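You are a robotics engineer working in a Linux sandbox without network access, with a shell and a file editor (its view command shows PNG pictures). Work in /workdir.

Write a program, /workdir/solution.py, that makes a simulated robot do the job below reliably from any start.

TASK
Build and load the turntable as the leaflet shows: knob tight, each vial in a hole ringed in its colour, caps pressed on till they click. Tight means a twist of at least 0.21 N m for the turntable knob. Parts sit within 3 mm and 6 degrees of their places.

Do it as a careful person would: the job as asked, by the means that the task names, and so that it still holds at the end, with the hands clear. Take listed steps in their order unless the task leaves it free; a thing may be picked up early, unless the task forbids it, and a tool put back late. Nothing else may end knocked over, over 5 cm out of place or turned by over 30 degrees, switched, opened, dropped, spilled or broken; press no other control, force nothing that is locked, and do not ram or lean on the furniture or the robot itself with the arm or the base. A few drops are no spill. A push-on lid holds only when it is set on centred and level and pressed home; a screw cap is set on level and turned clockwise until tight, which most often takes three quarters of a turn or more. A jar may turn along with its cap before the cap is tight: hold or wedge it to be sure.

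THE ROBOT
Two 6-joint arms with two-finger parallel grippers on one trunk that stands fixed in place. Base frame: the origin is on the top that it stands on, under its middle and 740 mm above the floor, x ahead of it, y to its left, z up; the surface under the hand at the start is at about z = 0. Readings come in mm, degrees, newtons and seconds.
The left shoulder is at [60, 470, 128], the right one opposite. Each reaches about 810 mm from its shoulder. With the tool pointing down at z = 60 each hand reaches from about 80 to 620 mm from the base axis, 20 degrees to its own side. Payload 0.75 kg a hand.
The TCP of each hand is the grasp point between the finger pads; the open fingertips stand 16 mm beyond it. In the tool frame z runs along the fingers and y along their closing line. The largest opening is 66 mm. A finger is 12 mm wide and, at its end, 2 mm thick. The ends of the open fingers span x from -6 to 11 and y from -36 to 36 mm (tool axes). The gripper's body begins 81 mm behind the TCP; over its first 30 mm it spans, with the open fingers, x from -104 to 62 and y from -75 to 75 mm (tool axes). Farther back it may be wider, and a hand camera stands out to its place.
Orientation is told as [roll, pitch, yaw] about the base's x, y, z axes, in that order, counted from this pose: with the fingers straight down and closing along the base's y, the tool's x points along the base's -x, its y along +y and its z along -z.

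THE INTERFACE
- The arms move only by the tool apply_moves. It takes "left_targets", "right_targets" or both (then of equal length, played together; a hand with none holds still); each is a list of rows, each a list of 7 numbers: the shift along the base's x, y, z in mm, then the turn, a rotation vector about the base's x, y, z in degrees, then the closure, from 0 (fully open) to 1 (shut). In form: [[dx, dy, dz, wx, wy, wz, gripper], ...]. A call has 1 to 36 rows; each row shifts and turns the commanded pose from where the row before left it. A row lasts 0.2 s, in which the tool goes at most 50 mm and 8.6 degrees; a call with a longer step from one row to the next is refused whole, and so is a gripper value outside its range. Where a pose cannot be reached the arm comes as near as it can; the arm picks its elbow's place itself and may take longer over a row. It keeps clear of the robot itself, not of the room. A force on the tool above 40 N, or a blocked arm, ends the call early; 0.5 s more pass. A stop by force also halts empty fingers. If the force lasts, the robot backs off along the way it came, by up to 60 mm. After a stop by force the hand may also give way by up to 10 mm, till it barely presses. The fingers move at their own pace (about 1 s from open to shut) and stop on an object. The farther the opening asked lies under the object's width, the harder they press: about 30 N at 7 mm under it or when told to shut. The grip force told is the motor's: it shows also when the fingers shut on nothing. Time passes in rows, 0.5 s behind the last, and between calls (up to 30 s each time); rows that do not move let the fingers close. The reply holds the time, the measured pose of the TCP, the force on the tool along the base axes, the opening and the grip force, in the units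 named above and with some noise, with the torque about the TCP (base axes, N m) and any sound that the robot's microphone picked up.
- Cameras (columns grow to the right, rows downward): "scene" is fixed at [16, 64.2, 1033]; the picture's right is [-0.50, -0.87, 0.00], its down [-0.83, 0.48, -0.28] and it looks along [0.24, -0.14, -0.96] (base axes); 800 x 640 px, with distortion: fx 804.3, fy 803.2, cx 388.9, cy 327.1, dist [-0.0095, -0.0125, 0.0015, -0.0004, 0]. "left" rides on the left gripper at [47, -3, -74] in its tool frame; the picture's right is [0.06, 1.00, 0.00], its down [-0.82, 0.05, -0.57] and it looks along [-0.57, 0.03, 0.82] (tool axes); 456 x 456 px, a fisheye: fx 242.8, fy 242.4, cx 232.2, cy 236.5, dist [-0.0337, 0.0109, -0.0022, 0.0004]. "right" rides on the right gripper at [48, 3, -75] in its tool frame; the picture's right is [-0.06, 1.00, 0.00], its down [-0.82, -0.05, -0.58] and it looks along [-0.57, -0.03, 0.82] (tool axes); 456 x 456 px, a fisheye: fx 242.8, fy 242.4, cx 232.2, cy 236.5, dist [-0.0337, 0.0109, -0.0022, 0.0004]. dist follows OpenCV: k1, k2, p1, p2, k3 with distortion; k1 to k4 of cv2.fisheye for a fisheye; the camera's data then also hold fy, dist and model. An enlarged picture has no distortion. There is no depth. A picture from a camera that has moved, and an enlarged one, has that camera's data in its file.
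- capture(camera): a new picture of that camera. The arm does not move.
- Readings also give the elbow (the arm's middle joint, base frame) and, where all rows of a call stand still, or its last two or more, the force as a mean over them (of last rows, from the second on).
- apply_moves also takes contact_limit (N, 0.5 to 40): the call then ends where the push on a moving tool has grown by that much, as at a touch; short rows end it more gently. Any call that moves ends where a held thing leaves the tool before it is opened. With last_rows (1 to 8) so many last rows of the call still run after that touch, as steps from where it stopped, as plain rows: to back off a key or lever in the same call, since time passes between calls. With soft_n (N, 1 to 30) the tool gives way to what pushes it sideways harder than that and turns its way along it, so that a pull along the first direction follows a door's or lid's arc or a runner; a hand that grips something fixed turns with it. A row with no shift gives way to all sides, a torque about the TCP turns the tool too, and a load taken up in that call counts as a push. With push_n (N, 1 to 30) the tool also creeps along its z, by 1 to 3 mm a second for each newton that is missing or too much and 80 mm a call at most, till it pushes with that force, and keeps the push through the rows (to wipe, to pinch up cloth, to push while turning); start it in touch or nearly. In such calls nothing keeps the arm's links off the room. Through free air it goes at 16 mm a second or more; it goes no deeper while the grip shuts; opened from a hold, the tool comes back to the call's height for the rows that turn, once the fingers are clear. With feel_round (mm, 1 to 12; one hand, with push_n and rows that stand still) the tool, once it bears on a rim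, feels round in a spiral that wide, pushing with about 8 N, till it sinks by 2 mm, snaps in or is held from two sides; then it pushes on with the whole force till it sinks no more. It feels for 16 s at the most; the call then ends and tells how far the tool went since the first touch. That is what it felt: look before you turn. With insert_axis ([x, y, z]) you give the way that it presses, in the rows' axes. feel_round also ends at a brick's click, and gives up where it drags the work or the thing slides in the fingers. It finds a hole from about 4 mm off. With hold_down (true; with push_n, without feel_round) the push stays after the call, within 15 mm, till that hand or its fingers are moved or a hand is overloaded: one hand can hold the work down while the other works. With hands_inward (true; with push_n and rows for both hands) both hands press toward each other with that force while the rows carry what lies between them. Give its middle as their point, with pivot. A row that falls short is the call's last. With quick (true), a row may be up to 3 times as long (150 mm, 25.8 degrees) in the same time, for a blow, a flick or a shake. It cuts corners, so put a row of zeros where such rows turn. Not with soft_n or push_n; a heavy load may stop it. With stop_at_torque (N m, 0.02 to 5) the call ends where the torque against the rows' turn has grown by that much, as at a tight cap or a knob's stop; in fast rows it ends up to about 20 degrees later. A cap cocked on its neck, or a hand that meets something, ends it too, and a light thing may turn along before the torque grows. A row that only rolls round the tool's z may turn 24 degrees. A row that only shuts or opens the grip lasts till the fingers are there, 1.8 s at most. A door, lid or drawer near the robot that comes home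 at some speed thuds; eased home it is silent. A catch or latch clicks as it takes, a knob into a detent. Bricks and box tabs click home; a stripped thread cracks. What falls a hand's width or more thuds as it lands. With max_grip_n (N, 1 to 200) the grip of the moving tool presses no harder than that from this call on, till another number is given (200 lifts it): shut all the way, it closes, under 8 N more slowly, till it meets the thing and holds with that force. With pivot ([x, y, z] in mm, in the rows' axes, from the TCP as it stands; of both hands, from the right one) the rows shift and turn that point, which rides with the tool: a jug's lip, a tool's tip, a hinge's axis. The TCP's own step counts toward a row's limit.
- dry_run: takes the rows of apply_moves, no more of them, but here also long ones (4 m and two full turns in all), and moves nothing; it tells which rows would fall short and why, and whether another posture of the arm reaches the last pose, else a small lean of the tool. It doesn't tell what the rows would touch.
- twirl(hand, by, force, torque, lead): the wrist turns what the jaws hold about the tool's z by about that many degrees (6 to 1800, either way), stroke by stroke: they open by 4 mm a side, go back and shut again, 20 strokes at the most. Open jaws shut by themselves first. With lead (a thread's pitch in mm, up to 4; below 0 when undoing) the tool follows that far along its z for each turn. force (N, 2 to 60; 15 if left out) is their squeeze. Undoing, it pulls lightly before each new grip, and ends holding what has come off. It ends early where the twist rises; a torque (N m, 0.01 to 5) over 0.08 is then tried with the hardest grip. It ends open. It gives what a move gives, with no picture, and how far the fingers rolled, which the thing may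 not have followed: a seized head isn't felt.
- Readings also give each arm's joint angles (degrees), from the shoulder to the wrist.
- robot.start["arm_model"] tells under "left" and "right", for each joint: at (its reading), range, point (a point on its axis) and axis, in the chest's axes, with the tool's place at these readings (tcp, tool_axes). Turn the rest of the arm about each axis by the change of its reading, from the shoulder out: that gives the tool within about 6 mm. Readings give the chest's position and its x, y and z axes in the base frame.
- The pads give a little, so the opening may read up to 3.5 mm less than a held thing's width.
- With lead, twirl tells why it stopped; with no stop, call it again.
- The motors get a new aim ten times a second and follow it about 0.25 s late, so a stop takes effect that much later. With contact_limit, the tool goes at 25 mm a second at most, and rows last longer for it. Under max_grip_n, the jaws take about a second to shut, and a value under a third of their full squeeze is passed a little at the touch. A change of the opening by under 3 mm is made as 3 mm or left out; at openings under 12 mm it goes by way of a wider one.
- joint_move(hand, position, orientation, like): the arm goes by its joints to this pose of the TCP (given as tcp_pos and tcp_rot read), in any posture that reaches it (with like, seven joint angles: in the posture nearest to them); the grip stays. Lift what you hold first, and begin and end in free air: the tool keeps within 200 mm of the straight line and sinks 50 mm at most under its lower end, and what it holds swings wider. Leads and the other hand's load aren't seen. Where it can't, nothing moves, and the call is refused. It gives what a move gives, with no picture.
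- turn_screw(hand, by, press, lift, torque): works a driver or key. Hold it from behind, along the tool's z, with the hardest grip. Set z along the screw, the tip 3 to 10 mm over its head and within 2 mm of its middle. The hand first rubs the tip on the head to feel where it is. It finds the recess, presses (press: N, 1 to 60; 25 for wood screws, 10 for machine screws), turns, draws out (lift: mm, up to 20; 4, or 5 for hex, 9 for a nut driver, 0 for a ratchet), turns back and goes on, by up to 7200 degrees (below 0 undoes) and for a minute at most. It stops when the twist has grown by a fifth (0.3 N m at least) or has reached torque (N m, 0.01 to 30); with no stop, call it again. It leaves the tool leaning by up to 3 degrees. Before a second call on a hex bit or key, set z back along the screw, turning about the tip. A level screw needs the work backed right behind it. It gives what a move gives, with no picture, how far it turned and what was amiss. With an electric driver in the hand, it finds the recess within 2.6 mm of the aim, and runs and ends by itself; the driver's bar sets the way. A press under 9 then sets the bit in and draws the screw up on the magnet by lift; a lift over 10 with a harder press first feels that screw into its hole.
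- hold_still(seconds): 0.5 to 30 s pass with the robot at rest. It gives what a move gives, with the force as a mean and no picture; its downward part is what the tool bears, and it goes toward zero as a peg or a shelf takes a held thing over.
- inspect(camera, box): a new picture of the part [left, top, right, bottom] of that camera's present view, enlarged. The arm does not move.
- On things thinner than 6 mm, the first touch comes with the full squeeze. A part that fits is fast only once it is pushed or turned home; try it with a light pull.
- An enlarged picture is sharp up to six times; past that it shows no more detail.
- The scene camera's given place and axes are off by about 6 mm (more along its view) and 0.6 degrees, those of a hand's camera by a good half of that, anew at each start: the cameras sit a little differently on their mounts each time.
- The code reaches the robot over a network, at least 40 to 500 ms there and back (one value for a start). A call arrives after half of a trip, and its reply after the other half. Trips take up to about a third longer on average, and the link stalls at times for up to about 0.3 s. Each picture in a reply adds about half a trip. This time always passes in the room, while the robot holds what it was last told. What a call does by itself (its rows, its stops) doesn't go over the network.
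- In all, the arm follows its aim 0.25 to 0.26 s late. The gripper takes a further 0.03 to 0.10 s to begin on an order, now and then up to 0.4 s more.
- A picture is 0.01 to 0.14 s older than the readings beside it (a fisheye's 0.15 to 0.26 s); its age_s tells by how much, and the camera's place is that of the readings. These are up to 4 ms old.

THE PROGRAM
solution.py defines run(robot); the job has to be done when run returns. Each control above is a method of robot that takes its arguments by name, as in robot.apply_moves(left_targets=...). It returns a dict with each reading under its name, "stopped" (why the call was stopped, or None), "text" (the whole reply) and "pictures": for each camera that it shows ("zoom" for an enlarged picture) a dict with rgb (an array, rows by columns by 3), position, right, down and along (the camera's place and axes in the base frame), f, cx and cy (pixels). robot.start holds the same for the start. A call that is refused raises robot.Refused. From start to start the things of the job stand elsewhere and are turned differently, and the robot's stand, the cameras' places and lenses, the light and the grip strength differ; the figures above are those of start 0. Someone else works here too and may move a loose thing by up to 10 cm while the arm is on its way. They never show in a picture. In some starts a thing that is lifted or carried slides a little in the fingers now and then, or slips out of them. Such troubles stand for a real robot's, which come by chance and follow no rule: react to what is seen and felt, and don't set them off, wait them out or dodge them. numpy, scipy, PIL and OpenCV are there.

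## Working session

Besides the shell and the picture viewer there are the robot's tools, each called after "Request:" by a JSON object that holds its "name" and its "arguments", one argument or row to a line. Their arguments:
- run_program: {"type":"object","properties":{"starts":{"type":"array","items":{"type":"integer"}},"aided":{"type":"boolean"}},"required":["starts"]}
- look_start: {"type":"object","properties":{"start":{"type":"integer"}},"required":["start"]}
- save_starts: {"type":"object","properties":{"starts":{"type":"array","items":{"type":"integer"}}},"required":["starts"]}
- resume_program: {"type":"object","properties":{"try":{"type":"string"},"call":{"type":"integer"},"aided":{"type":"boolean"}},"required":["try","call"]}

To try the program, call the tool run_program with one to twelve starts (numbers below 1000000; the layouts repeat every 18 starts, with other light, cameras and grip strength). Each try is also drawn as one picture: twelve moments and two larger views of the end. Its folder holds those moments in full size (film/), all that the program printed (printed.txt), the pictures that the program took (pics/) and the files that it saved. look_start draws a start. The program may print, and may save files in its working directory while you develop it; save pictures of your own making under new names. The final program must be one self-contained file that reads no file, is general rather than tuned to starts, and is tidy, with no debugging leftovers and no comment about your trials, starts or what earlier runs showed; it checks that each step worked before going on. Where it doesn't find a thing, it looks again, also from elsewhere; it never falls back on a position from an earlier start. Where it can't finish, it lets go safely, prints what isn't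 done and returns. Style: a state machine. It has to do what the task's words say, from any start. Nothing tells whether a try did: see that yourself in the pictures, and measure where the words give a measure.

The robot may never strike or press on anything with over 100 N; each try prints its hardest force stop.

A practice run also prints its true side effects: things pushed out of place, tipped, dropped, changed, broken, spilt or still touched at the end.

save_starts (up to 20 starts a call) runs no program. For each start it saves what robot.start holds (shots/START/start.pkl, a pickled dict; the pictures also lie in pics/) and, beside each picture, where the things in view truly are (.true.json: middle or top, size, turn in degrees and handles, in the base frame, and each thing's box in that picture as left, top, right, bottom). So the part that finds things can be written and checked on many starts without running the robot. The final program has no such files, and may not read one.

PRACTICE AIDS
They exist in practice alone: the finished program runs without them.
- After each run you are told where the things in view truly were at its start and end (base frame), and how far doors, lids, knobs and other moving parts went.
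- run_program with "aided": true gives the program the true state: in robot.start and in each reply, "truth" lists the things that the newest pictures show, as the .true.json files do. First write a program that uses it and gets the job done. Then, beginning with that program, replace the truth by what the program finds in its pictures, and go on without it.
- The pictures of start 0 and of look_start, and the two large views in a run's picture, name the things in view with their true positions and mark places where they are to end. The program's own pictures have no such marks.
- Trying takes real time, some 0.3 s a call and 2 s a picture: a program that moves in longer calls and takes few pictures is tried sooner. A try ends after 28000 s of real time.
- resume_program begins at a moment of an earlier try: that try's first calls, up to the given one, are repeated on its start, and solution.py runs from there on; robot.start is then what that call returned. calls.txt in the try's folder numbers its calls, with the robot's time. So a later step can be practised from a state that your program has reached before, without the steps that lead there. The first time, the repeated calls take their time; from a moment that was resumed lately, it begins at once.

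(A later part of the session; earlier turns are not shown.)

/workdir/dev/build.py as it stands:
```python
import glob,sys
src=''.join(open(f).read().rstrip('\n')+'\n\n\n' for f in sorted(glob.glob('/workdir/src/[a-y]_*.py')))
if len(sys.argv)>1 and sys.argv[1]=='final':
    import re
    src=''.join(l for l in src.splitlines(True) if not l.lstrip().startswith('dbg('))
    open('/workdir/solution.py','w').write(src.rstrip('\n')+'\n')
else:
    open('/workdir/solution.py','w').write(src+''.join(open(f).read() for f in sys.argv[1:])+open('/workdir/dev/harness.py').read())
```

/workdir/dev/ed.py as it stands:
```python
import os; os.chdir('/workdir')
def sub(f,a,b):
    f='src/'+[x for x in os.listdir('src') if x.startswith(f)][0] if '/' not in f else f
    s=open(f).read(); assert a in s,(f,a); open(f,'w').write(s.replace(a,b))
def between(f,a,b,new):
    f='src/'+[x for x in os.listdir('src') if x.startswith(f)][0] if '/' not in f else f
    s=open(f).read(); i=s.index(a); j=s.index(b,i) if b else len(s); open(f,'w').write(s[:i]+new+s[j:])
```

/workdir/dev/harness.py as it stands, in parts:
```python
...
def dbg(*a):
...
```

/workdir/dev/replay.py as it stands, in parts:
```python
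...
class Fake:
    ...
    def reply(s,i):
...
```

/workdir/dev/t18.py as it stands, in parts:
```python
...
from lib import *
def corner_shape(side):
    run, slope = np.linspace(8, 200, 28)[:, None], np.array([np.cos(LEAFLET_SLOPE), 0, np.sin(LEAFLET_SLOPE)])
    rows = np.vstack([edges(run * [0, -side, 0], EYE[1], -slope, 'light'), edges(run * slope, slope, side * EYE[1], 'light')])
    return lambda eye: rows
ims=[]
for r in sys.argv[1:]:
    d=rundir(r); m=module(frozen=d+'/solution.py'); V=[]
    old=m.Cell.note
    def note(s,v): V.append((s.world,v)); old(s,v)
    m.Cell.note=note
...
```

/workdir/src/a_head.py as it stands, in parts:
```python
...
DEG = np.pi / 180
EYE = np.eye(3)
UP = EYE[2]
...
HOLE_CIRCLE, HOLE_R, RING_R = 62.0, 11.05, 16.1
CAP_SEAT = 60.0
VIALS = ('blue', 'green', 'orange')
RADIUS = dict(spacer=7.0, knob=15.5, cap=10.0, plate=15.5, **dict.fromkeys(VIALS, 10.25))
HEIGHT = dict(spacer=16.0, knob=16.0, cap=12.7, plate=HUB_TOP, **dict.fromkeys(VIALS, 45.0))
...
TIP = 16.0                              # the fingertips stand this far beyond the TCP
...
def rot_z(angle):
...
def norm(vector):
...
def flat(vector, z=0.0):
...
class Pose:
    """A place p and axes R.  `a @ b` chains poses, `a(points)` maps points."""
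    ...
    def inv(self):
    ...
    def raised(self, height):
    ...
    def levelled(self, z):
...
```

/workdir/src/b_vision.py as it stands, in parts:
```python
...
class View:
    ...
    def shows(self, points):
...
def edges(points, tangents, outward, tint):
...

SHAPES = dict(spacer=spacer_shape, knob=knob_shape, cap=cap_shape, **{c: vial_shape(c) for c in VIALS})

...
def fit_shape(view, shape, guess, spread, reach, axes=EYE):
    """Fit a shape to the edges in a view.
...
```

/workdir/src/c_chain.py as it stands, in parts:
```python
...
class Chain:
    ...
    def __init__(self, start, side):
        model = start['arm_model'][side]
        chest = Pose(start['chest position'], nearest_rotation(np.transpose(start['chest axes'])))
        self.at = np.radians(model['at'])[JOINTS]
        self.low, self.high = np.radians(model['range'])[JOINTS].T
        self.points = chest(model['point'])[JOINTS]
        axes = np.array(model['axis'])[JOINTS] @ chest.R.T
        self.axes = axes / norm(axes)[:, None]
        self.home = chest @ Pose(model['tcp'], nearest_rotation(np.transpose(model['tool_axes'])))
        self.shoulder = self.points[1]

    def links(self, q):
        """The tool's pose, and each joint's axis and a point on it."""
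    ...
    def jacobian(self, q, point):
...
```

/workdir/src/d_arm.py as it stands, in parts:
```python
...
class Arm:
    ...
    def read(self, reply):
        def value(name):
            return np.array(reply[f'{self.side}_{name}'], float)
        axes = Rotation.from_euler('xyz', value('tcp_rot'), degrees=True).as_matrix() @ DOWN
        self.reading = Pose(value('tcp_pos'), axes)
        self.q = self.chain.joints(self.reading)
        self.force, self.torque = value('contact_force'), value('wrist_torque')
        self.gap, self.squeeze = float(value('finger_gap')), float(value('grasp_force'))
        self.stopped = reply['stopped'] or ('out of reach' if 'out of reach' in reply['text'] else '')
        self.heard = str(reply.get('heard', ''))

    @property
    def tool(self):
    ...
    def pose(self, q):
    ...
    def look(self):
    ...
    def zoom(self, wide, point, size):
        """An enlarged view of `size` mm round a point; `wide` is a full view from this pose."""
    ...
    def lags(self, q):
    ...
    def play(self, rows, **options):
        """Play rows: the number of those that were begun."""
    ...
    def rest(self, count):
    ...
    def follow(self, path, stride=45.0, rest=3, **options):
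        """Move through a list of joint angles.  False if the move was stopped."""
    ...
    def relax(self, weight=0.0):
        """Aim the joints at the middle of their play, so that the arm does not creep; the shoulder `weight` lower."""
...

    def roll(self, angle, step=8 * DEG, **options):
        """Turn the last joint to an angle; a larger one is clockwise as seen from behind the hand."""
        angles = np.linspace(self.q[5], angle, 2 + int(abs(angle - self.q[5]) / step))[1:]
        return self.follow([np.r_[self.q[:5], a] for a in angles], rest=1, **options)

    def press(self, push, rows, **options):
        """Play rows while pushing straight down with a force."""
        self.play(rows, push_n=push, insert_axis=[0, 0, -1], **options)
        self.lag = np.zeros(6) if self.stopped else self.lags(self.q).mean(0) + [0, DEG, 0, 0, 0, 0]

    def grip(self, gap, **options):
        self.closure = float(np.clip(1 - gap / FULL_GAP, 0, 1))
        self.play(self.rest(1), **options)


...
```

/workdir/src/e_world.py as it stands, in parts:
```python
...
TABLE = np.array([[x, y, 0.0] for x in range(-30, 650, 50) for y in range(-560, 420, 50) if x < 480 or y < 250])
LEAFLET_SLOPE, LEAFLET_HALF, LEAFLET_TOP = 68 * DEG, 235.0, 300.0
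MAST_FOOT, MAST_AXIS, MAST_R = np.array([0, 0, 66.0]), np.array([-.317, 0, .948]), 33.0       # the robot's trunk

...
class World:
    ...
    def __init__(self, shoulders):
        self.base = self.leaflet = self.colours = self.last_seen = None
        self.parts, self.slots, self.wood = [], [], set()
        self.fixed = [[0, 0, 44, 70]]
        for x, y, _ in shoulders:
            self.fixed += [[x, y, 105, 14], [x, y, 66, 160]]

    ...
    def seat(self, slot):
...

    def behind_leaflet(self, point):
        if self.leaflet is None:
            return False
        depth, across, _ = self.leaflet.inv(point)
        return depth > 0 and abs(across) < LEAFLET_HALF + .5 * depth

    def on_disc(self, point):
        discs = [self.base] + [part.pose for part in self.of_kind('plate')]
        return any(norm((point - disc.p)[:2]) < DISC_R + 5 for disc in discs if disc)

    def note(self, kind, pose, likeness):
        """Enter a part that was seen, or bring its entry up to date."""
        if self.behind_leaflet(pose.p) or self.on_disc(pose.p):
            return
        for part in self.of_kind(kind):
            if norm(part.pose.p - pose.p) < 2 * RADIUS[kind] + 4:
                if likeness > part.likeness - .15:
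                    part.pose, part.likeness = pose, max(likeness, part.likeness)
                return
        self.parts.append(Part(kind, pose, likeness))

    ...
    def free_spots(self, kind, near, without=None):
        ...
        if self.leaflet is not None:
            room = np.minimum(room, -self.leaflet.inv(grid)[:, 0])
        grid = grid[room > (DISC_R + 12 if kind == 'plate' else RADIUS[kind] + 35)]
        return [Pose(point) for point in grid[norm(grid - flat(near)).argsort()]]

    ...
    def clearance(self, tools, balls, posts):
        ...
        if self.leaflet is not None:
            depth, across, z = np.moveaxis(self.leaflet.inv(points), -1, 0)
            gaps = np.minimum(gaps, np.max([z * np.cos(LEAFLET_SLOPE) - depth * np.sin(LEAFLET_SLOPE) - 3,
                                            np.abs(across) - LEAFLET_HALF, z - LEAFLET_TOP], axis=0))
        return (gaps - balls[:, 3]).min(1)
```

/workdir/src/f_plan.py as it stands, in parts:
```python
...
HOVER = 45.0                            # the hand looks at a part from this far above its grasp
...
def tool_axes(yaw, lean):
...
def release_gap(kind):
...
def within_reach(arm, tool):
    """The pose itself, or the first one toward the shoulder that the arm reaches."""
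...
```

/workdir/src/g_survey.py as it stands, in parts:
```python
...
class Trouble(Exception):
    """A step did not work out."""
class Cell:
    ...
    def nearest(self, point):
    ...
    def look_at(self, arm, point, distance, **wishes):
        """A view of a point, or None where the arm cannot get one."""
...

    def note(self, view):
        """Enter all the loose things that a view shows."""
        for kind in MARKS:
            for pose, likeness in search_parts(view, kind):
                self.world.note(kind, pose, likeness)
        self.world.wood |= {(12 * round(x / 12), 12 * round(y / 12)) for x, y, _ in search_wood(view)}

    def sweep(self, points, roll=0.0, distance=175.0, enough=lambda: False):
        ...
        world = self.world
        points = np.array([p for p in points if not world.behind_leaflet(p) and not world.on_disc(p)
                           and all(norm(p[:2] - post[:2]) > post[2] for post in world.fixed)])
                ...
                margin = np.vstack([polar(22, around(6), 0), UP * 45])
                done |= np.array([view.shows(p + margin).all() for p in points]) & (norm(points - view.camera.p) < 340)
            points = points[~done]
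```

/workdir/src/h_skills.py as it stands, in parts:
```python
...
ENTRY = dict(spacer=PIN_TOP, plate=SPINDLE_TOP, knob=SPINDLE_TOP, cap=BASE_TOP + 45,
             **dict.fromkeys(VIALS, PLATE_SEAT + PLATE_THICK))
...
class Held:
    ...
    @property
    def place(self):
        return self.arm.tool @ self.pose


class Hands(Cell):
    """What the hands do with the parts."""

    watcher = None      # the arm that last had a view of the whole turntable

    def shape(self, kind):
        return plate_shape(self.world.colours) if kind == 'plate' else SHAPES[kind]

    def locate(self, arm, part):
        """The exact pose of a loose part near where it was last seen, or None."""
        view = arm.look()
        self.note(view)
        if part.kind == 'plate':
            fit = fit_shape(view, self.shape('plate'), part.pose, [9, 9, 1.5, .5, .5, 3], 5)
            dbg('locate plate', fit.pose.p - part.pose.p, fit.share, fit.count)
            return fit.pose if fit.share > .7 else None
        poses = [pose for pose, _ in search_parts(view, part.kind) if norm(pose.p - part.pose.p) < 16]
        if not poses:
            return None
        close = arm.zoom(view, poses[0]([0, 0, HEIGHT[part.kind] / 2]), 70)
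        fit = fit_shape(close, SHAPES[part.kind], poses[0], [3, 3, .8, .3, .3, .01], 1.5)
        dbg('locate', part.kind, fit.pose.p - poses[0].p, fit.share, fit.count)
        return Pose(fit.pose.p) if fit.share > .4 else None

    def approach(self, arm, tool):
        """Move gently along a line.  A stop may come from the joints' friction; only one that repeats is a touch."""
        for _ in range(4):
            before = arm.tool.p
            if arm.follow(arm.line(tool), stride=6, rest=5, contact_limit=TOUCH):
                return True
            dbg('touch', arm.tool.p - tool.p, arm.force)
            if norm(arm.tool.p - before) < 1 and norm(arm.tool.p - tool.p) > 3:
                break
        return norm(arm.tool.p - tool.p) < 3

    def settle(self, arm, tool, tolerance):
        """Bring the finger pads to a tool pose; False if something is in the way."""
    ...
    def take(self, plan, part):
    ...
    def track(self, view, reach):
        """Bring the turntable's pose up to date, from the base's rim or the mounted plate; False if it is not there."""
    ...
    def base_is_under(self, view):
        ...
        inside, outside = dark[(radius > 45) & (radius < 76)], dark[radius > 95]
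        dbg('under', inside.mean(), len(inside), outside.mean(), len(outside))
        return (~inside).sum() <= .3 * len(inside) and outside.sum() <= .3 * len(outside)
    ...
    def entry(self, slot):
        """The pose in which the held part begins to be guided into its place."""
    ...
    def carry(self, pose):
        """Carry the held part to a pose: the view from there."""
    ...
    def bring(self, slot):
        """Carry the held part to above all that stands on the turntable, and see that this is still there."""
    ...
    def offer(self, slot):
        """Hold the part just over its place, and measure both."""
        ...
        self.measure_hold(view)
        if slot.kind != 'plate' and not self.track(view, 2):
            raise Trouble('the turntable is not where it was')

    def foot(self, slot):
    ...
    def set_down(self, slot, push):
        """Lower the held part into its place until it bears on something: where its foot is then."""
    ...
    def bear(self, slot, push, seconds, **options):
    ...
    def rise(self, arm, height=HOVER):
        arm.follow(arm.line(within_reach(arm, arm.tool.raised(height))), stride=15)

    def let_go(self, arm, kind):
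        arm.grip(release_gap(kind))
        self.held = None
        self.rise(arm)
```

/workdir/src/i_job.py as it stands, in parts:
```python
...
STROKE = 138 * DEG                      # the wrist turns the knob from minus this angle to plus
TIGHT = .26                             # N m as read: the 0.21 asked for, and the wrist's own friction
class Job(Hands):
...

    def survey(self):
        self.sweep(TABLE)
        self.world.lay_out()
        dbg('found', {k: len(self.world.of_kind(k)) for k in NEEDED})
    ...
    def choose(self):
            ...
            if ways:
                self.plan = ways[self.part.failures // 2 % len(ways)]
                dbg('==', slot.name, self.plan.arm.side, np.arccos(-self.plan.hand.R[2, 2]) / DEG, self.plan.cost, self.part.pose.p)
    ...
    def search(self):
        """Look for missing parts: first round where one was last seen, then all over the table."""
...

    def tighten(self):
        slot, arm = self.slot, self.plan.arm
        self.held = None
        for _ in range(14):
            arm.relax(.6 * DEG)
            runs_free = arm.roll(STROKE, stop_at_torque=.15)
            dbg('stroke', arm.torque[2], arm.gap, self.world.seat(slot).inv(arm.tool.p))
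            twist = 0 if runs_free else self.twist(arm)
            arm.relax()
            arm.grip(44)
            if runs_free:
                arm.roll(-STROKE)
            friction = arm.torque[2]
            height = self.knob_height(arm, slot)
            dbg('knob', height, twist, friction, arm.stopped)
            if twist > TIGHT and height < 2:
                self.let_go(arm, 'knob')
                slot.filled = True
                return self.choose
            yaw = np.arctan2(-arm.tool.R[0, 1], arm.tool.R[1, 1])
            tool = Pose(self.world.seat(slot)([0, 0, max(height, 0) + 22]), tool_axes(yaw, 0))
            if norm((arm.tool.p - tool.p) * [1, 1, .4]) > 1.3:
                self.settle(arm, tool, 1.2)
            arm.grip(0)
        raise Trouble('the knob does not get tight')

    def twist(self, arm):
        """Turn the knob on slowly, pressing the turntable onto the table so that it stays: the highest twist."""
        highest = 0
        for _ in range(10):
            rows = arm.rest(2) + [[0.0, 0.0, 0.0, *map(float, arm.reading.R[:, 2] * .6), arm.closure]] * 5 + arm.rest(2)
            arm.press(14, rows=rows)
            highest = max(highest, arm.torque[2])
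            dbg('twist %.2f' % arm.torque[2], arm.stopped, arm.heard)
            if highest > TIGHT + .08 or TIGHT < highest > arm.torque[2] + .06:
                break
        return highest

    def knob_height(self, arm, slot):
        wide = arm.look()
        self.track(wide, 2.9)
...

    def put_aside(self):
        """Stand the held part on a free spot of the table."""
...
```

```bash
cd /workdir/dev; cat > x2.py <<'E'
from ed import *
# arm
sub('c',"        self.shoulder = self.points[1]\n","        self.shoulder = self.points[1]\n        self.clockwise = np.sign(self.axes[5] @ self.home.R[:, 2])      # the last joint's sense, seen from behind\n")
between('d',"    def roll(self, angle","    def grip(self",'''    def roll(self, angle, step=8 * DEG, **options):
        """Turn the last joint to an angle; a larger one is clockwise as seen from behind the hand."""
        angle *= self.chain.clockwise
        angles = np.linspace(self.q[5], angle, 2 + int(abs(angle - self.q[5]) / step))[1:]
        return self.follow([np.r_[self.q[:5], a] for a in angles], rest=1, **options)

    def press(self, push, rows, touching=False, **options):
        """Play rows while pushing down.  Once in touch, aim against the way the arm bends, lest the hand wander."""
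        bend = self.chain.jacobian(self.q, self.reading([0, 0, TIP]))[:3, 1:5]
        axis = bend @ bend[2] if touching else UP
        self.play(rows, push_n=push, insert_axis=(-axis / norm(axis)).tolist(), **options)
        self.lag = np.zeros(6) if self.stopped else self.lags(self.q).mean(0) + [0, DEG, 0, 0, 0, 0]

''')
# leaflet
sub('a',"CAP_SEAT = 60.0\n","CAP_SEAT = 60.7\nLEAFLET_SLOPE, LEAFLET_HALF, LEAFLET_TOP = 60 * DEG, 213.0, 265.0\n")
sub('e',"LEAFLET_SLOPE, LEAFLET_HALF, LEAFLET_TOP = 68 * DEG, 235.0, 300.0\n","BORDER, CLUTTER_TOP = 385.0, 125.0      # so far left of the leaflet's middle, a neighbour's things begin\n")
sub('b',"SHAPES = dict(",'''def corner_shape(side):
    """A lower corner of the leaflet; side: 1 for the left one, -1 for the right."""
    run, slope = np.linspace(8, 170, 28)[:, None], np.array([np.cos(LEAFLET_SLOPE), 0, np.sin(LEAFLET_SLOPE)])
    rows = np.vstack([edges(run * [0, -side, 0], EYE[1], -slope, 'light'),
                      edges(run * slope, slope, side * EYE[1], 'light')])
    return lambda eye: rows


SHAPES = dict(''')
between('e',"    def behind_leaflet(self, point):","    def on_disc",'''    def off_limits(self, point, eye=None):
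        """Whether a point is the neighbour's, or lies under the leaflet, or behind it as seen from an eye."""
        if self.leaflet is None:
            return False
        line = self.leaflet.inv(np.linspace(point, point if eye is None else eye, 40))
        return line[0, 1] > BORDER - 15 or self.leaflet_gap(line).min() < 0

    def leaflet_gap(self, points):
        """How far points (in the leaflet's frame) are from the leaflet, or from the neighbour's."""
        depth, across, z = np.moveaxis(points, -1, 0)
        beside = np.minimum(np.abs(across) - LEAFLET_HALF, BORDER - across)
        before = z * np.cos(LEAFLET_SLOPE + DEG) - depth * np.sin(LEAFLET_SLOPE + DEG)
        return np.max([beside, before, z - LEAFLET_TOP], axis=0) - self.leaflet_doubt

''')
sub('e',"""    def note(self, kind, pose, likeness):
        \"\"\"Enter a part that was seen, or bring its entry up to date.\"\"\"
        if self.behind_leaflet(pose.p) or self.on_disc(pose.p):
            return
""","""    def note(self, kind, pose, likeness):
        \"\"\"Enter a part that was seen, or bring its entry up to date.\"\"\"
""")
sub('e',"""            depth, across, z = np.moveaxis(self.leaflet.inv(points), -1, 0)
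            gaps = np.minimum(gaps, np.max([z * np.cos(LEAFLET_SLOPE) - depth * np.sin(LEAFLET_SLOPE) - 3,
                                            np.abs(across) - LEAFLET_HALF, z - LEAFLET_TOP], axis=0))
""","""            local = self.leaflet.inv(points)
            clutter = np.maximum(BORDER - local[..., 1], local[..., 2] - CLUTTER_TOP)
            gaps = np.min([gaps, self.leaflet_gap(local), clutter], axis=0)
""")
sub('e',"""            room = np.minimum(room, -self.leaflet.inv(grid)[:, 0])
""","""            local = self.leaflet.inv(grid)
            room = np.min([room, -local[:, 0], BORDER - 30 - local[:, 1]], axis=0)
""")
sub('e',"        self.parts, self.slots, self.wood = [], [], set()\n","        self.leaflet_doubt = 15.0\n        self.parts, self.slots, self.wood = [], [], set()\n")
sub('g',"""                self.world.note(kind, pose, likeness)
""","""                if not (self.world.off_limits(pose.p, view.camera.p) or self.world.on_disc(pose.p)):
                    self.world.note(kind, pose, likeness)
""")
sub('g',"not world.behind_leaflet(p) and","not world.off_limits(p) and")
sub('g',"""                done |= np.array([view.shows(p + margin).all() for p in points]) & (norm(points - view.camera.p) < 340)
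""","""                done |= [view.shows(p + margin).all() and norm(p - view.camera.p) < 340
                         and not world.off_limits(p, view.camera.p) for p in points]
""")
sub('g',"    def note(self, view):",'''    def sight_leaflet(self):
        """Measure the leaflet's lower corners, since parts may stand close to it."""
        world, middles = self.world, []
        for side in (-1, 1):
            half = Pose([0, side * LEAFLET_HALF, 0])
            corner = world.leaflet @ half
            point = corner([20, -side * 30, 35])
            view = self.look_at(self.nearest(point), point, 150)
            fit = view and fit_shape(view, corner_shape(side), corner, [15, 20, .5, .01, 1.5, 2], 20)
            dbg('corner', fit and (corner.inv(fit.pose.p), fit.share, fit.count))
            if fit and fit.share > .8 and fit.count > 30:
                middles.append(fit.pose.levelled(0) @ half.inv)
        if middles and norm(middles[0].p - middles[-1].p) < 20:
            world.leaflet = Pose(np.mean([m.p for m in middles], 0), rot_z(np.mean([m.yaw for m in middles])))
            world.leaflet_doubt = 5.0 if len(middles) == 2 else 9.0

    def note(self, view):''')
sub('i',"""    def survey(self):
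""","""    def survey(self):
        self.sight_leaflet()
""")
sub('i',"ways[self.part.failures // 2 % len(ways)]","ways[self.part.failures % len(ways)]")
# offer
sub('h',"""        if slot.kind != 'plate' and not self.track(view, 2):
            raise Trouble('the turntable is not where it was')
""","""        if slot.kind != 'plate' and not any(self.track(view, reach) for reach in (2, 6)):
            self.bring(slot)
            self.carry(self.entry(slot).raised(15))
""")
between('i',"    def place(self):","    def tighten(self):",'''    def place(self):
        """Put the held part in its place; a cap only loosely, the knob only onto the end of the spindle."""
        slot, arm = self.slot, self.held.arm
        self.bring(slot)
        for _ in range(4):
            self.offer(slot)
            foot = self.set_down(slot, 4 if slot.kind in ('knob', 'cap') else 7)
            if slot.kind == 'knob':
                if norm(foot[:2]) < 1:
                    return self.tighten
                continue
            deep_enough = 5.0 if slot.kind == 'cap' else 3.5
            if foot[2] > deep_enough:
                foot = self.bear(slot, 8, .8, feel_round=3)
            if foot[2] < deep_enough:
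                if slot.kind == 'cap':
                    return self.press_cap
                self.let_go(arm, slot.kind)
                slot.filled = True
                return self.choose
        raise Trouble(f'the {slot.name} does not go in')

    def press_cap(self):
        """Press the cap with the shut fingertips, ever harder, until it is heard to take."""
        slot, arm = self.slot, self.plan.arm
        clicked = arm.clicked
        self.let_go(arm, 'cap', 22)
        for _ in range(3):
            cap = self.seen_in_place(arm, slot)
            if cap is None:
                raise Trouble('the cap is not on its vial')
            if clicked:
                slot.filled = True
                return self.choose
            axes = arm.tool.R
            lowest = [2.75 - 5 * np.clip(axes[2, 0] / .15, -1, 1), 0, TIP]
            tool = Pose(flat(cap.p, CAP_SEAT + HEIGHT['cap'] + 6) - axes @ lowest, axes)
            arm.grip(0)
            self.settle(arm, tool, 1.3)
            for push, rows in ((4, 7), (18, 10), (24, 8), (30, 8)):
                arm.press(push, arm.rest(rows), touching=push > 4)
                dbg('press', push, self.world.seat(slot).inv(arm.tool(lowest)) - UP * HEIGHT['cap'], arm.force, arm.heard, arm.stopped)
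                clicked = arm.clicked
                if clicked:
                    break
            arm.relax()
            self.rise(arm, 25)
            arm.grip(44)
        raise Trouble('the cap does not click')

''')
sub('d',"        self.heard = str(reply.get('heard', ''))\n","        self.heard = str(reply.get('heard', ''))\n        self.clicked = bool(re.search('click|snap', self.heard))\n")
sub('h',"""    def let_go(self, arm, kind):
        arm.grip(release_gap(kind))
        self.held = None
        self.rise(arm)
""","""    def let_go(self, arm, kind, height=HOVER):
        arm.grip(release_gap(kind))
        self.held = None
        self.rise(arm, height)

    def seen_in_place(self, arm, slot):
        \"\"\"The pose of the cap or the knob at its place, a little too high though it may be; None if it is not there.\"\"\"
        wide = arm.look()
        self.track(wide, 2.9)
        above, spread = (4, [.3, .3, 5]) if slot.kind == 'knob' else (1, [1.5, 1.5, 1.5])
        guess = self.world.seat(slot).raised(above)
        close = arm.zoom(wide, guess([0, 0, 10]), 60)
        fit = fit_shape(close, SHAPES[slot.kind], guess, spread + [.3, .3, .01], 3.5)
        dbg('in place', self.world.seat(slot).inv(fit.pose.p), fit.share, fit.count)
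        return fit.pose if fit.share > .5 else None
""")
sub('h',"""        arm.follow(arm.line(within_reach(arm, arm.tool.raised(height))), stride=15)
""","""        arm.follow(arm.line(within_reach(arm, arm.tool.raised(height))), stride=15, rest=4)
""")
between('i',"    def tighten(self):","    def put_aside(self):",'''    def tighten(self):
        """Screw the knob down, stroke by stroke, until it is seated and tight."""
        slot, arm = self.slot, self.plan.arm
        self.held, height = None, ENTRY['knob'] - slot.place[2]
        for _ in range(16):
            arm.relax(.6 * DEG)
            runs_free = arm.roll(STROKE, stop_at_torque=.15)
            dbg('stroke', arm.torque[2], arm.gap, self.world.seat(slot).inv(arm.tool.p), arm.stopped)
            twist = self.twist(arm) if height < 3.5 and not runs_free else 0
            arm.relax()
            arm.grip(44)
            if arm.q[5] * arm.chain.clockwise > STROKE / 2:
                arm.roll(-STROKE)
            knob = self.seen_in_place(arm, slot)
            if knob is None:
                raise Trouble('the knob is not on the spindle')
            height = self.world.seat(slot).inv(knob.p)[2]
            if twist > TIGHT and height < 2:
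                self.rise(arm)
                slot.filled = True
                return self.choose
            yaw = np.arctan2(-arm.tool.R[0, 1], arm.tool.R[1, 1])
            tool = Pose(self.world.seat(slot)([0, 0, max(height, 0) + 22]), tool_axes(yaw, 0))
            if norm((arm.tool.p - tool.p) * [1, 1, .4]) > 1.3:
                self.settle(arm, tool, 1.2)
            arm.grip(0)
        raise Trouble('the knob does not get tight')

    def twist(self, arm):
        """Turn the knob on slowly, pressing the turntable onto the table so that it stays: the highest twist."""
        highest = 0
        for _ in range(10):
            rows = arm.rest(2) + [[0.0, 0.0, 0.0, *map(float, arm.reading.R[:, 2] * .6), arm.closure]] * 5 + arm.rest(2)
            arm.press(14, rows, touching=True)
            highest = max(highest, arm.torque[2])
            dbg('twist %.2f' % arm.torque[2], arm.stopped, arm.heard, self.world.seat(self.slot).inv(arm.tool.p), arm.gap)
            if highest > TIGHT + .08 or TIGHT < highest > arm.torque[2] + .06:
                break
        return highest

''')
sub('h',"        dbg('under', inside.mean(), len(inside), outside.mean(), len(outside))","        dbg('under', inside.sum(), len(inside), outside.sum(), len(outside))")
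E
python3 x2.py; cd ..; python3 dev/build.py; python3 -c "import solution"; grep -h -E "twist|^\[[0-9]+\] knob [0-9-]" runs/021_start{1,5,7}/dbg.txt | cut -d' ' -f2- | tr '\n' '|'; grep -h "turntable" runs/021*/dbg.txt | awk '{printf "%s/%s ", $(NF-1), $NF}'
```

```text
knob 8.07 0 0.01 |knob 7.07 0 0.01 |knob 6.13 0 0.01 |knob 4.99 0 -0.05 |knob 4.16 0 0.03 |knob 2.89 0 0.02 |knob 1.91 0 0.03 |knob 0.95 0 -0.02 |twist 0.18  |twist 0.13  |twist 0.11  |twist 0.03  |twist -0.10  |twist -0.04  |twist 0.02  |twist 0.11  |twist 0.23  |twist 0.33  |knob 0.36 0.33 0.01 |knob 6.95 0 0.0 |knob 6.55 0 -0.01 |knob 5.23 0 -0.01 |knob 4.43 0 0.0 |knob 3.42 0 -0.02 |knob 2.43 0 -0.02 |knob 1.46 0 0.01 |knob 0.34 0 -0.01 |twist 0.05  |twist -0.02  |twist 0.11  |twist 0.15  |twist 0.19  |twist 0.31  |twist 0.31  |twist 0.35  |knob 0.74 0.35 -0.05 |knob 7.46 0 0.03 |knob 6.49 0 0.02 |knob 5.72 0 0.01 |knob 4.45 0 0.0 |knob 3.45 0 0.0 |knob 2.38 0 0.0 |knob 1.66 0 0.03 |knob 0.47 0 -0.02 |twist 0.16  |twist 0.19  |twist 0.31  |twist 0.30  |twist 0.32  |twist 0.35  |knob 0.85 0.35 0.06 |0.97/146 0.96/108 0.82/98 0.97/146 1.0/92 0.99/75 0.97/99 1.0/90 0.97/146 0.93/172 0.93/169 0.82/175 0.86/176 0.85/178 0.86/176 0.88/176 0.86/177 0.88/177 0.88/174 0.92/178 0.95/86 0.97/71 0.87/98 0.91/70 0.9/119 0.92/85 0.88/101 0.93/103 0.91/143 0.93/103 0.9/125 0.94/70 0.88/114 0.89/114 0.9/72 0.84/70 0.92/83 0.91/80 0.92/99 0.94/94 0.93/132 0.95/126 0.98/82 0.9/86 0.99/146 0.93/97 0.98/88 0.92/146 0.91/97 0.89/93 0.98/146 0.95/103 0.93/87 0.94/146 0.99/178 0.98/178 0.97/181 0.97/151 0.99/149 0.96/151 0.97/153 0.99/151 0.99/149 0.97/151 0.99/148 0.98/150 0.99/152 0.97/151 0.97/150 0.95/150 0.97/146 0.85/124 0.86/109 0.98/146 0.97/91 0.9/80 0.99/96 0.93/105 0.94/139 0.95/129 0.95/133 0.19/129 it/was 0.9/121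 0.96/133 0.95/167 0.96/166 0.97/160 0.98/160 0.95/162 0.98/156 0.96/158 0.99/159 0.96/146 0.91/67 0.92/60 0.9/111 0.96/96 0.94/176 0.96/143 0.93/154 0.98/135 0.96/123 0.88/110 0.8/74 0.97/66 0.95/94 0.89/91 0.95/143 0.94/141 0.96/140 0.95/137 0.89/112 0.95/109 0.96/146 0.91/100 0.87/95 0.84/92 0.8/85 0.96/146 1.0/98 0.99/91 0.96/146 0.91/172 0.92/172 0.91/173 0.88/180 0.83/169 0.81/167 0.86/167 0.85/167 0.86/167 0.87/167 0.87/166 0.85/167 0.86/168 0.87/167 0.81/156 0.89/96 0.9/79 0.87/101 0.92/75 0.87/101 0.87/100 0.88/135 0.87/111 0.89/127 0.88/93 0.89/119 0.85/118 0.89/66 0.89/61 0.97/68 0.88/56 0.92/99 0.86/95 0.87/95 0.91/131 0.89/125 
```

Request:
{"name": "run_program", "arguments": {
  "starts": [12,5,3,14]
}}

```text
start 12: the program ran to its end; ended at 4888 s after 2162 calls; force stops 0; side effects: tt cap2 is still touched; tt vial3 is still touched; picture: runs/022_start12/film.png
truly, at the start (base frame, mm): turntable base middle [355.0, 5.0, 35.0], turned 124.0 degrees; brass spacer middle [209.0, 82.0, 8.0], turned -38.0 degrees; brass spacer middle [321.0, -244.0, 8.0], turned -63.0 degrees; brass spacer middle [76.0, 218.0, 8.0], turned 166.0 degrees; hole plate middle [380.0, 230.0, 9.0], turned 172.0 degrees; blue banded vial middle [305.0, -307.0, 23.0], turned 32.0 degrees; orange banded vial middle [307.0, -381.0, 23.0], turned 6.0 degrees; green banded vial middle [260.0, -225.0, 23.0], turned -74.0 degrees; orange banded vial middle [366.0, -436.0, 23.0], turned 30.0 degrees; green banded vial middle [417.0, -358.0, 23.0], turned 62.0 degrees; blue banded vial middle [145.0, -137.0, 23.0], turned 170.0 degrees; turntable knob middle [193.0, 184.0, 8.0], turned 133.0 degrees; snap cap middle [543.0, -294.0, 6.0], turned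 -149.0 degrees; snap cap middle [428.0, -143.0, 6.0], turned -58.0 degrees; snap cap middle [159.0, -256.0, 6.0], turned -148.0 degrees; snap cap middle [170.0, -25.0, 6.0], turned 99.0 degrees
truly, at the end (base frame, mm): turntable base middle [355.0, 6.0, 35.0], turned 123.0 degrees; hole plate middle [355.0, 6.0, 49.0], turned 124.0 degrees; blue banded vial middle [342.0, -54.0, 47.0], turned 50.0 degrees; orange banded vial middle [367.0, 68.0, 47.0], turned 75.0 degrees; green banded vial middle [321.0, 59.0, 47.0], turned -13.0 degrees; orange banded vial middle [235.0, 456.0, 239.0], turned -74.0 degrees; green banded vial middle [302.0, -27.0, 47.0], turned 19.0 degrees; blue banded vial middle [407.0, 41.0, 47.0], turned 148.0 degrees; turntable knob middle [355.0, 6.0, 66.0], turned 118.0 degrees; snap cap middle [232.0, 3.0, 10.0], turned -104.0 degrees; snap cap middle [407.0, 41.0, 67.0], turned -82.0 degrees; snap cap middle [256.0, 454.0, 237.0], turned 100.0 degrees; snap cap middle [367.0, 67.0, 68.0], turned 136.0 degrees; snap cap middle [322.0, 59.0, 68.0], turned 114.0 degrees; snap cap middle [220.0, -415.0, 6.0], turned 89.0 degrees; gas inlet tube middle [371.0, 470.0, 54.0], turned -90.0 degrees
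press_cap: the cap does not click
fetch: the cap is not where it was
place: the cap in hole 2 does not go in
place: the cap in hole 2 does not go in
place: the cap in hole 2 does not go in
place: the cap in hole 2 does not go in
place: the cap in hole 2 does not go in
place: the cap in hole 2 does not go in
place: the cap in hole 2 does not go in
press_cap: the cap does not click
fetch: the cap is not where it was
fetch: the cap is not where it was
place: the cap in hole 3 does not go in
place: the cap in hole 3 does not go in
place: the cap in hole 3 does not go in
place: the hand cannot bring the cap in hole 3 to its place
place: the cap in hole 3 does not go in
place: the hand cannot bring the cap in hole 3 to its place
press_cap: the cap does not click
place: the cap in hole 4 does not go in
place: the cap in hole 4 does not go in
place: the cap in hole 4 does not go in
place: the cap in hole 4 does not go in
place: the cap in hole 4 does not go in
place: the cap in hole 4 does not go in
put_aside: something is in the way of the cap
put_aside: something is in the way of the cap
put_aside: something is in the way of the cap
put_aside: something is in the way of the cap
put_aside: something is in the way of the cap
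put_aside: something is in the way of the cap
put_aside: something is in the way of the cap
put_aside: something is in the way of the cap
put_aside: something is in the way of the cap
put_aside: something is in the way of the cap
put_aside: something is in the way of the cap
put_aside: something is in the way of the cap
Not done: cap in hole 2, cap in hole 3, cap in hole 4, cap in hole 5, cap in hole 6
calls 2162 real 2907

start 5: the program ran to its end; ended at 2451 s after 1135 calls; force stops 0; side effects: tt cap1 is still touched; tt vial5 is still touched; picture: runs/022_start5/film.png
truly, at the start (base frame, mm): turntable base middle [343.0, -62.0, 35.0], turned 7.0 degrees; brass spacer middle [206.0, 338.0, 8.0], turned 145.0 degrees; brass spacer middle [454.0, 77.0, 8.0], turned 65.0 degrees; brass spacer middle [254.0, 252.0, 8.0], turned -116.0 degrees; hole plate middle [397.0, 245.0, 9.0], turned -172.0 degrees; blue banded vial middle [355.0, -395.0, 23.0], turned -44.0 degrees; orange banded vial middle [575.0, -161.0, 23.0], turned -58.0 degrees; green banded vial middle [535.0, -206.0, 23.0], turned -58.0 degrees; orange banded vial middle [224.0, -338.0, 23.0], turned -97.0 degrees; green banded vial middle [490.0, -154.0, 23.0], turned -125.0 degrees; blue banded vial middle [269.0, -186.0, 23.0], turned -139.0 degrees; turntable knob middle [192.0, 55.0, 8.0], turned 127.0 degrees; snap cap middle [591.0, -238.0, 6.0], turned 84.0 degrees; snap cap middle [463.0, -24.0, 6.0], turned 77.0 degrees; snap cap middle [146.0, -228.0, 6.0], turned 27.0 degrees; snap cap middle [185.0, -46.0, 6.0], turned -29.0 degrees
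truly, at the end (base frame, mm): turntable base middle [343.0, -63.0, 35.0], turned 8.0 degrees; hole plate middle [343.0, -64.0, 49.0], turned 8.0 degrees; blue banded vial middle [295.0, -26.0, 47.0], turned 8.0 degrees; orange banded vial middle [393.0, -101.0, 47.0], turned -126.0 degrees; green banded vial middle [334.0, -2.0, 47.0], turned -6.0 degrees; orange banded vial middle [381.0, -14.0, 47.0], turned -61.0 degrees; green banded vial middle [404.0, -55.0, 47.0], turned -116.0 degrees; blue banded vial middle [243.0, -449.0, 242.0], turned -79.0 degrees; turntable knob middle [343.0, -63.0, 66.0], turned 89.0 degrees; snap cap middle [591.0, -238.0, 6.0], turned 84.0 degrees; snap cap middle [263.0, -447.0, 235.0], turned 127.0 degrees; snap cap middle [146.0, -228.0, 6.0], turned 27.0 degrees; snap cap middle [185.0, -46.0, 6.0], turned -29.0 degrees; snap cap middle [108.0, -2.0, 6.0], turned -81.0 degrees; snap cap middle [167.0, -214.0, 6.0], turned 91.0 degrees; gas inlet tube middle [371.0, 470.0, 54.0], turned -90.0 degrees
fetch: the hand did not get down to the spacer
press_cap: the cap is not on its vial
place: the cap in hole 1 does not go in
place: the cap in hole 1 does not go in
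place: the hand cannot bring the cap in hole 1 to its place
place: the cap in hole 1 does not go in
place: the cap in hole 1 does not go in
put_aside: something is in the way of the cap
put_aside: something is in the way of the cap
put_aside: something is in the way of the cap
put_aside: something is in the way of the cap
put_aside: something is in the way of the cap
put_aside: something is in the way of the cap
put_aside: something is in the way of the cap
put_aside: something is in the way of the cap
put_aside: something is in the way of the cap
put_aside: something is in the way of the cap
put_aside: something is in the way of the cap
put_aside: something is in the way of the cap
put_aside: something is in the way of the cap
put_aside: something is in the way of the cap
put_aside: something is in the way of the cap
put_aside: something is in the way of the cap
put_aside: something is in the way of the cap
put_aside: something is in the way of the cap
put_aside: something is in the way of the cap
put_aside: something is in the way of the cap
put_aside: something is in the way of the cap
put_aside: something is in the way of the cap
put_aside: something is in the way of the cap
put_aside: something is in the way of the cap
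put_aside: something is in the way of the cap
put_aside: something is in the way of the cap
put_aside: something is in the way of the cap
put_aside: something is in the way of the cap
put_aside: something is in the way of the cap
put_aside: something is in the way of the cap
Not done: cap in hole 1, cap in hole 2, cap in hole 3, cap in hole 4, cap in hole 5, cap in hole 6
calls 1135 real 1291

start 3: the program ran to its end; ended at 2526 s after 1089 calls; force stops 0; side effects: tt cap2 is still touched; tt cap5 is still touched; picture: runs/022_start3/film.png
truly, at the start (base frame, mm): turntable base middle [281.0, -23.0, 35.0], turned -88.0 degrees; brass spacer middle [222.0, 181.0, 8.0], turned -58.0 degrees; brass spacer middle [-13.0, 128.0, 8.0], turned 43.0 degrees; brass spacer middle [269.0, 99.0, 8.0], turned 136.0 degrees; hole plate middle [352.0, 225.0, 9.0], turned 7.0 degrees; blue banded vial middle [233.0, -186.0, 23.0], turned 134.0 degrees; orange banded vial middle [154.0, 149.0, 23.0], turned -12.0 degrees; green banded vial middle [93.0, -155.0, 23.0], turned -8.0 degrees; orange banded vial middle [366.0, -326.0, 23.0], turned 25.0 degrees; green banded vial middle [418.0, -90.0, 23.0], turned -116.0 degrees; blue banded vial middle [142.0, -138.0, 23.0], turned 133.0 degrees; turntable knob middle [95.0, 284.0, 8.0], turned 117.0 degrees; snap cap middle [544.0, -183.0, 6.0], turned 23.0 degrees; snap cap middle [416.0, 14.0, 6.0], turned -166.0 degrees; snap cap middle [312.0, -321.0, 6.0], turned 160.0 degrees; snap cap middle [50.0, -104.0, 6.0], turned 61.0 degrees
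truly, at the end (base frame, mm): turntable base middle [281.0, -24.0, 35.0], turned -89.0 degrees; hole plate middle [281.0, -24.0, 49.0], turned -89.0 degrees; blue banded vial middle [325.0, 21.0, 47.0], turned 136.0 degrees; orange banded vial middle [238.0, -69.0, 47.0], turned 5.0 degrees; green banded vial middle [228.0, -454.0, 238.0], turned -84.0 degrees; orange banded vial middle [326.0, -67.0, 47.0], turned 32.0 degrees; green banded vial middle [283.0, -87.0, 47.0], turned -100.0 degrees; blue banded vial middle [219.0, -26.0, 47.0], turned 120.0 degrees; turntable knob middle [281.0, -24.0, 66.0], turned 113.0 degrees; snap cap middle [326.0, -67.0, 67.0], turned 143.0 degrees; snap cap middle [238.0, -69.0, 67.0], turned 159.0 degrees; snap cap middle [249.0, -452.0, 238.0], turned 96.0 degrees; snap cap middle [283.0, -87.0, 67.0], turned 47.0 degrees; snap cap middle [219.0, -26.0, 67.0], turned -148.0 degrees; snap cap middle [259.0, -451.0, 246.0], turned -67.0 degrees; gas inlet tube middle [321.0, 520.0, 54.0], turned -90.0 degrees
fetch: the cap is not where it was
press_cap: the cap does not click
place: the cap in hole 5 does not go in
place: the cap in hole 5 does not go in
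place: the cap in hole 5 does not go in
place: the cap in hole 5 does not go in
put_aside: something is in the way of the cap
put_aside: something is in the way of the cap
put_aside: something is in the way of the cap
put_aside: something is in the way of the cap
put_aside: something is in the way of the cap
put_aside: something is in the way of the cap
put_aside: something is in the way of the cap
put_aside: something is in the way of the cap
put_aside: something is in the way of the cap
put_aside: something is in the way of the cap
put_aside: something is in the way of the cap
put_aside: something is in the way of the cap
put_aside: something is in the way of the cap
put_aside: something is in the way of the cap
put_aside: something is in the way of the cap
put_aside: something is in the way of the cap
put_aside: something is in the way of the cap
put_aside: something is in the way of the cap
put_aside: something is in the way of the cap
put_aside: something is in the way of the cap
put_aside: something is in the way of the cap
put_aside: something is in the way of the cap
put_aside: something is in the way of the cap
put_aside: something is in the way of the cap
put_aside: something is in the way of the cap
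put_aside: something is in the way of the cap
put_aside: something is in the way of the cap
put_aside: something is in the way of the cap
put_aside: something is in the way of the cap
put_aside: something is in the way of the cap
put_aside: something is in the way of the cap
Not done: cap in hole 5, cap in hole 6
calls 1089 real 1334

start 14: the program ran to its end; ended at 2306 s after 1089 calls; force stops 1, the hardest at 43 N; side effects: tt cap4 is still touched; picture: runs/022_start14/film.png
truly, at the start (base frame, mm): turntable base middle [281.0, 36.0, 35.0], turned -100.0 degrees; brass spacer middle [114.0, 142.0, 8.0], turned 61.0 degrees; brass spacer middle [218.0, 168.0, 8.0], turned -156.0 degrees; brass spacer middle [406.0, 108.0, 8.0], turned 89.0 degrees; hole plate middle [249.0, 293.0, 9.0], turned 98.0 degrees; blue banded vial middle [321.0, -85.0, 23.0], turned -1.0 degrees; orange banded vial middle [261.0, -232.0, 23.0], turned 169.0 degrees; green banded vial middle [209.0, -191.0, 23.0], turned -105.0 degrees; orange banded vial middle [464.0, -320.0, 23.0], turned -80.0 degrees; green banded vial middle [70.0, -211.0, 23.0], turned -169.0 degrees; blue banded vial middle [107.0, -147.0, 23.0], turned -140.0 degrees; turntable knob middle [131.0, 61.0, 8.0], turned 51.0 degrees; snap cap middle [422.0, 155.0, 6.0], turned -94.0 degrees; snap cap middle [262.0, -189.0, 6.0], turned -167.0 degrees; snap cap middle [284.0, -288.0, 6.0], turned 70.0 degrees; snap cap middle [451.0, -265.0, 6.0], turned -20.0 degrees
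truly, at the end (base frame, mm): turntable base middle [220.0, -4.0, 35.0], turned -101.0 degrees; hole plate middle [220.0, -4.0, 49.0], turned -101.0 degrees; blue banded vial middle [271.0, 32.0, 47.0], turned 3.0 degrees; orange banded vial middle [169.0, -39.0, 47.0], turned -171.0 degrees; green banded vial middle [208.0, -64.0, 47.0], turned -101.0 degrees; orange banded vial middle [222.0, 455.0, 244.0], turned 114.0 degrees; green banded vial middle [281.0, -15.0, 47.0], turned 121.0 degrees; blue banded vial middle [159.0, 8.0, 47.0], turned -136.0 degrees; turntable knob middle [220.0, -4.0, 66.0], turned 6.0 degrees; snap cap middle [357.0, -41.0, 10.0], turned -158.0 degrees; snap cap middle [169.0, -39.0, 67.0], turned -104.0 degrees; snap cap middle [208.0, -64.0, 67.0], turned 104.0 degrees; snap cap middle [242.0, 453.0, 237.0], turned 104.0 degrees; snap cap middle [159.0, 8.0, 67.0], turned -156.0 degrees; gas inlet tube middle [321.0, 520.0, 54.0], turned -90.0 degrees; black indicator electrode middle [321.0, 560.0, 56.0], turned -90.0 degrees
press_cap: the cap does not click
search: the right arm was stopped on its way
place: the cap in hole 4 does not go in
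place: the cap in hole 4 does not go in
put_aside: something is in the way of the cap
put_aside: something is in the way of the cap
put_aside: something is in the way of the cap
put_aside: something is in the way of the cap
put_aside: something is in the way of the cap
put_aside: something is in the way of the cap
put_aside: something is in the way of the cap
put_aside: something is in the way of the cap
put_aside: something is in the way of the cap
put_aside: something is in the way of the cap
put_aside: something is in the way of the cap
put_aside: something is in the way of the cap
put_aside: something is in the way of the cap
put_aside: something is in the way of the cap
put_aside: something is in the way of the cap
put_aside: something is in the way of the cap
put_aside: something is in the way of the cap
put_aside: something is in the way of the cap
put_aside: something is in the way of the cap
put_aside: something is in the way of the cap
put_aside: something is in the way of the cap
put_aside: something is in the way of the cap
put_aside: something is in the way of the cap
put_aside: something is in the way of the cap
put_aside: something is in the way of the cap
put_aside: something is in the way of the cap
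put_aside: something is in the way of the cap
put_aside: something is in the way of the cap
put_aside: something is in the way of the cap
put_aside: something is in the way of the cap
put_aside: something is in the way of the cap
put_aside: something is in the way of the cap
put_aside: something is in the way of the cap
Not done: cap in hole 4, cap in hole 5, cap in hole 6
calls 1089 real 1146
```

```bash
cd /workdir; for r in 022_start12 022_start5 022_start3 022_start14; do echo "--- $r"; awk '/== cap/{f=1} f{print} /TROUBLE.*(click|not on its)/{exit}' runs/$r/dbg.txt | grep -E "==|bear|press |in place|TROUBLE" | cut -c1-100 | tail -19; done
```

```text
--- 022_start12
[464] in place [ 1.1  0.7 -1.2] 1.0 40
[464] == cap in hole 2 left 0.0 0.0 [172.6 -23.7  -0.0]
[488] bear 4 [-0.0 -1.7 -0.2]  [-0.9  2.0  3.6] 
[492] in place [-0.2 -1.0  0.2] 1.0 40
[495] press 4 [ 0.0 -2.1 -0.1] [-1.4  1.9  5.7]  
[496] press 18 [-0.2 -1.6 -0.4] [ 1.0  0.0 19.9]  
[497] press 24 [-0.3 -1.7 -0.5] [-0.1 -1.2 27.3]  
[498] press 30 [-0.2 -2.0 -0.5] [-0.4 -0.2 33.5]  
[503] in place [-0.0 -0.7  0.3] 1.0 40
[509] press 4 [ 0.6 -3.9  0.2] [ 0.0 -0.5 10.0]  
[510] press 18 [ 0.5 -2.8 -0.1] [ 1.9 -0.9 19.1]  
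[511] press 24 [ 0.6 -3.3 -0.2] [-0.2  0.2 26.3]  
[512] press 30 [ 0.6 -3.6 -0.2] [ 0.6  0.0 32.8]  
[517] in place [-0.0 -0.2  0.4] 1.0 40
[522] press 4 [ 0.5 -3.1  0.2] [ 1.8 -2.5  6.2]  
[523] press 18 [ 0.4 -2.1  0.2] [-0.3 -1.0 19.4]  
[524] press 24 [ 0.3 -2.6  0.1] [-1.5 -0.4 26.5]  
[525] press 30 [ 0.3 -2.6  0.0] [ 0.5  0.2 34.2]  
[528] TROUBLE the cap does not click  
--- 022_start5
[430] == cap in hole 1 right 19.0 1.84 [462.4 -27.6   0.0]
[450] bear 4 [-2.5  0.6 -0.3]  [-0.3  0.9  6.9] 
[454] in place [-1.7 -0.3  0.3] 1.0 40
[457] press 4 [-6.9  4.6  0.6] [-0.2 -0.8  8.5]  
[458] press 18 [-8.5  5.7  0.1] [ 1.1  0.8 20.8]  
[459] press 24 [-10.6   7.3  -0.5] [ 4.0  4.6 25.3]  
[460] press 30 [-19.0   3.6  -2.6] [ 5.8 12.7 28.2]  
[465] in place [-0.8 -0.5  1.1] 0.42 19
[465] TROUBLE the cap is not on its vial  
--- 022_start3
[543] in place [ 0.4 -0.2 -1.6] 1.0 40
[543] == cap in hole 5 right 0.0 0.08 [ 306.6 -323.4   -0.0]
[565] bear 4 [-0.2 -2.0 -1.2]  [-1.0 -1.2  4.7] 
[569] in place [ 0.2 -1.5 -0.7] 1.0 40
[573] press 4 [-1.5 -4.6 -1.5] [-1.1 -0.6  8.3]  
[574] press 18 [-1.0 -4.5 -1.9] [ 0.1  0.3 18.7]  
[575] press 24 [-0.9 -4.4 -2.0] [ 1.1  1.2 26.0]  
[576] press 30 [-1.1 -4.7 -2.1] [-0.3 -0.1 33.0]  
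[581] in place [-0.0 -1.4 -0.3] 1.0 40
[587] press 4 [-1.1 -2.3 -0.9] [1.7 3.7 5.3]  
[588] press 18 [-0.5 -1.7 -1.6] [ 1.6  1.6 18.9]  
[589] press 24 [-0.4 -1.9 -1.7] [ 0.4  1.8 25.3]  
[590] press 30 [-0.7 -2.4 -1.8] [-0.8  0.3 32.2]  
[595] in place [-0.4 -1.5 -0.1] 1.0 40
[601] press 4 [ 0.2 -3.2 -0.7] [0.6 2.7 6.4]  
[602] press 18 [ 1.3 -2.7 -1.2] [ 1.1  0.9 18.9]  
[603] press 24 [ 1.1 -3.1 -1.4] [-0.1  0.7 25.9]  
[604] press 30 [ 0.7 -3.5 -1.5] [-1.5 -2.2 33.4]  
[607] TROUBLE the cap does not click  
--- 022_start14
[540] in place [ 0.2 -0.4 -0.9] 1.0 40
[540] == cap in hole 4 left 0.0 0.0 [425.3  69.3  -0.0]
[558] bear 4 [-1.2  1.0  0.0]  [ 0.0 -1.9  8.2] 
[562] in place [-1.4  1.1  0.1] 1.0 40
[565] press 4 [-1.9  2.6 -0.4] [-1.2  5.1  5.1]  
[566] press 18 [-1.7  2.2 -0.7] [ 0.2 -1.8 18.7]  
[567] press 24 [-1.9  2.4 -0.7] [-0.5 -0.8 26.3]  
[568] press 30 [-1.9  2.5 -0.7] [ 1.5 -1.5 32.3]  
[573] in place [-0.3  0.3  0.3] 1.0 40
[579] press 4 [-3.2  2.4 -0.0] [ 0.1  0.7 10.9]  
[580] press 18 [-3.3  2.2 -0.1] [ 0.4 -0.6 19.8]  
[581] press 24 [-3.4  2.0 -0.4] [-0.2  0.3 26.0]  
[582] press 30 [-3.7  2.1 -0.4] [ 0.1  0.5 33.4]  
[587] in place [-0.2  0.5  0.3] 1.0 40
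[593] press 4 [-1.8  2.0  0.1] [ 1.5 -4.6  4.7]  
[594] press 18 [-1.3  1.5 -0.4] [ 1.0 -3.0 17.7]  
[595] press 24 [-1.4  1.6 -0.6] [ 1.4 -3.1 25.7]  
[596] press 30 [-1.7  2.1 -0.6] [ 0.1 -0.4 33.2]  
[599] TROUBLE the cap does not click  
```

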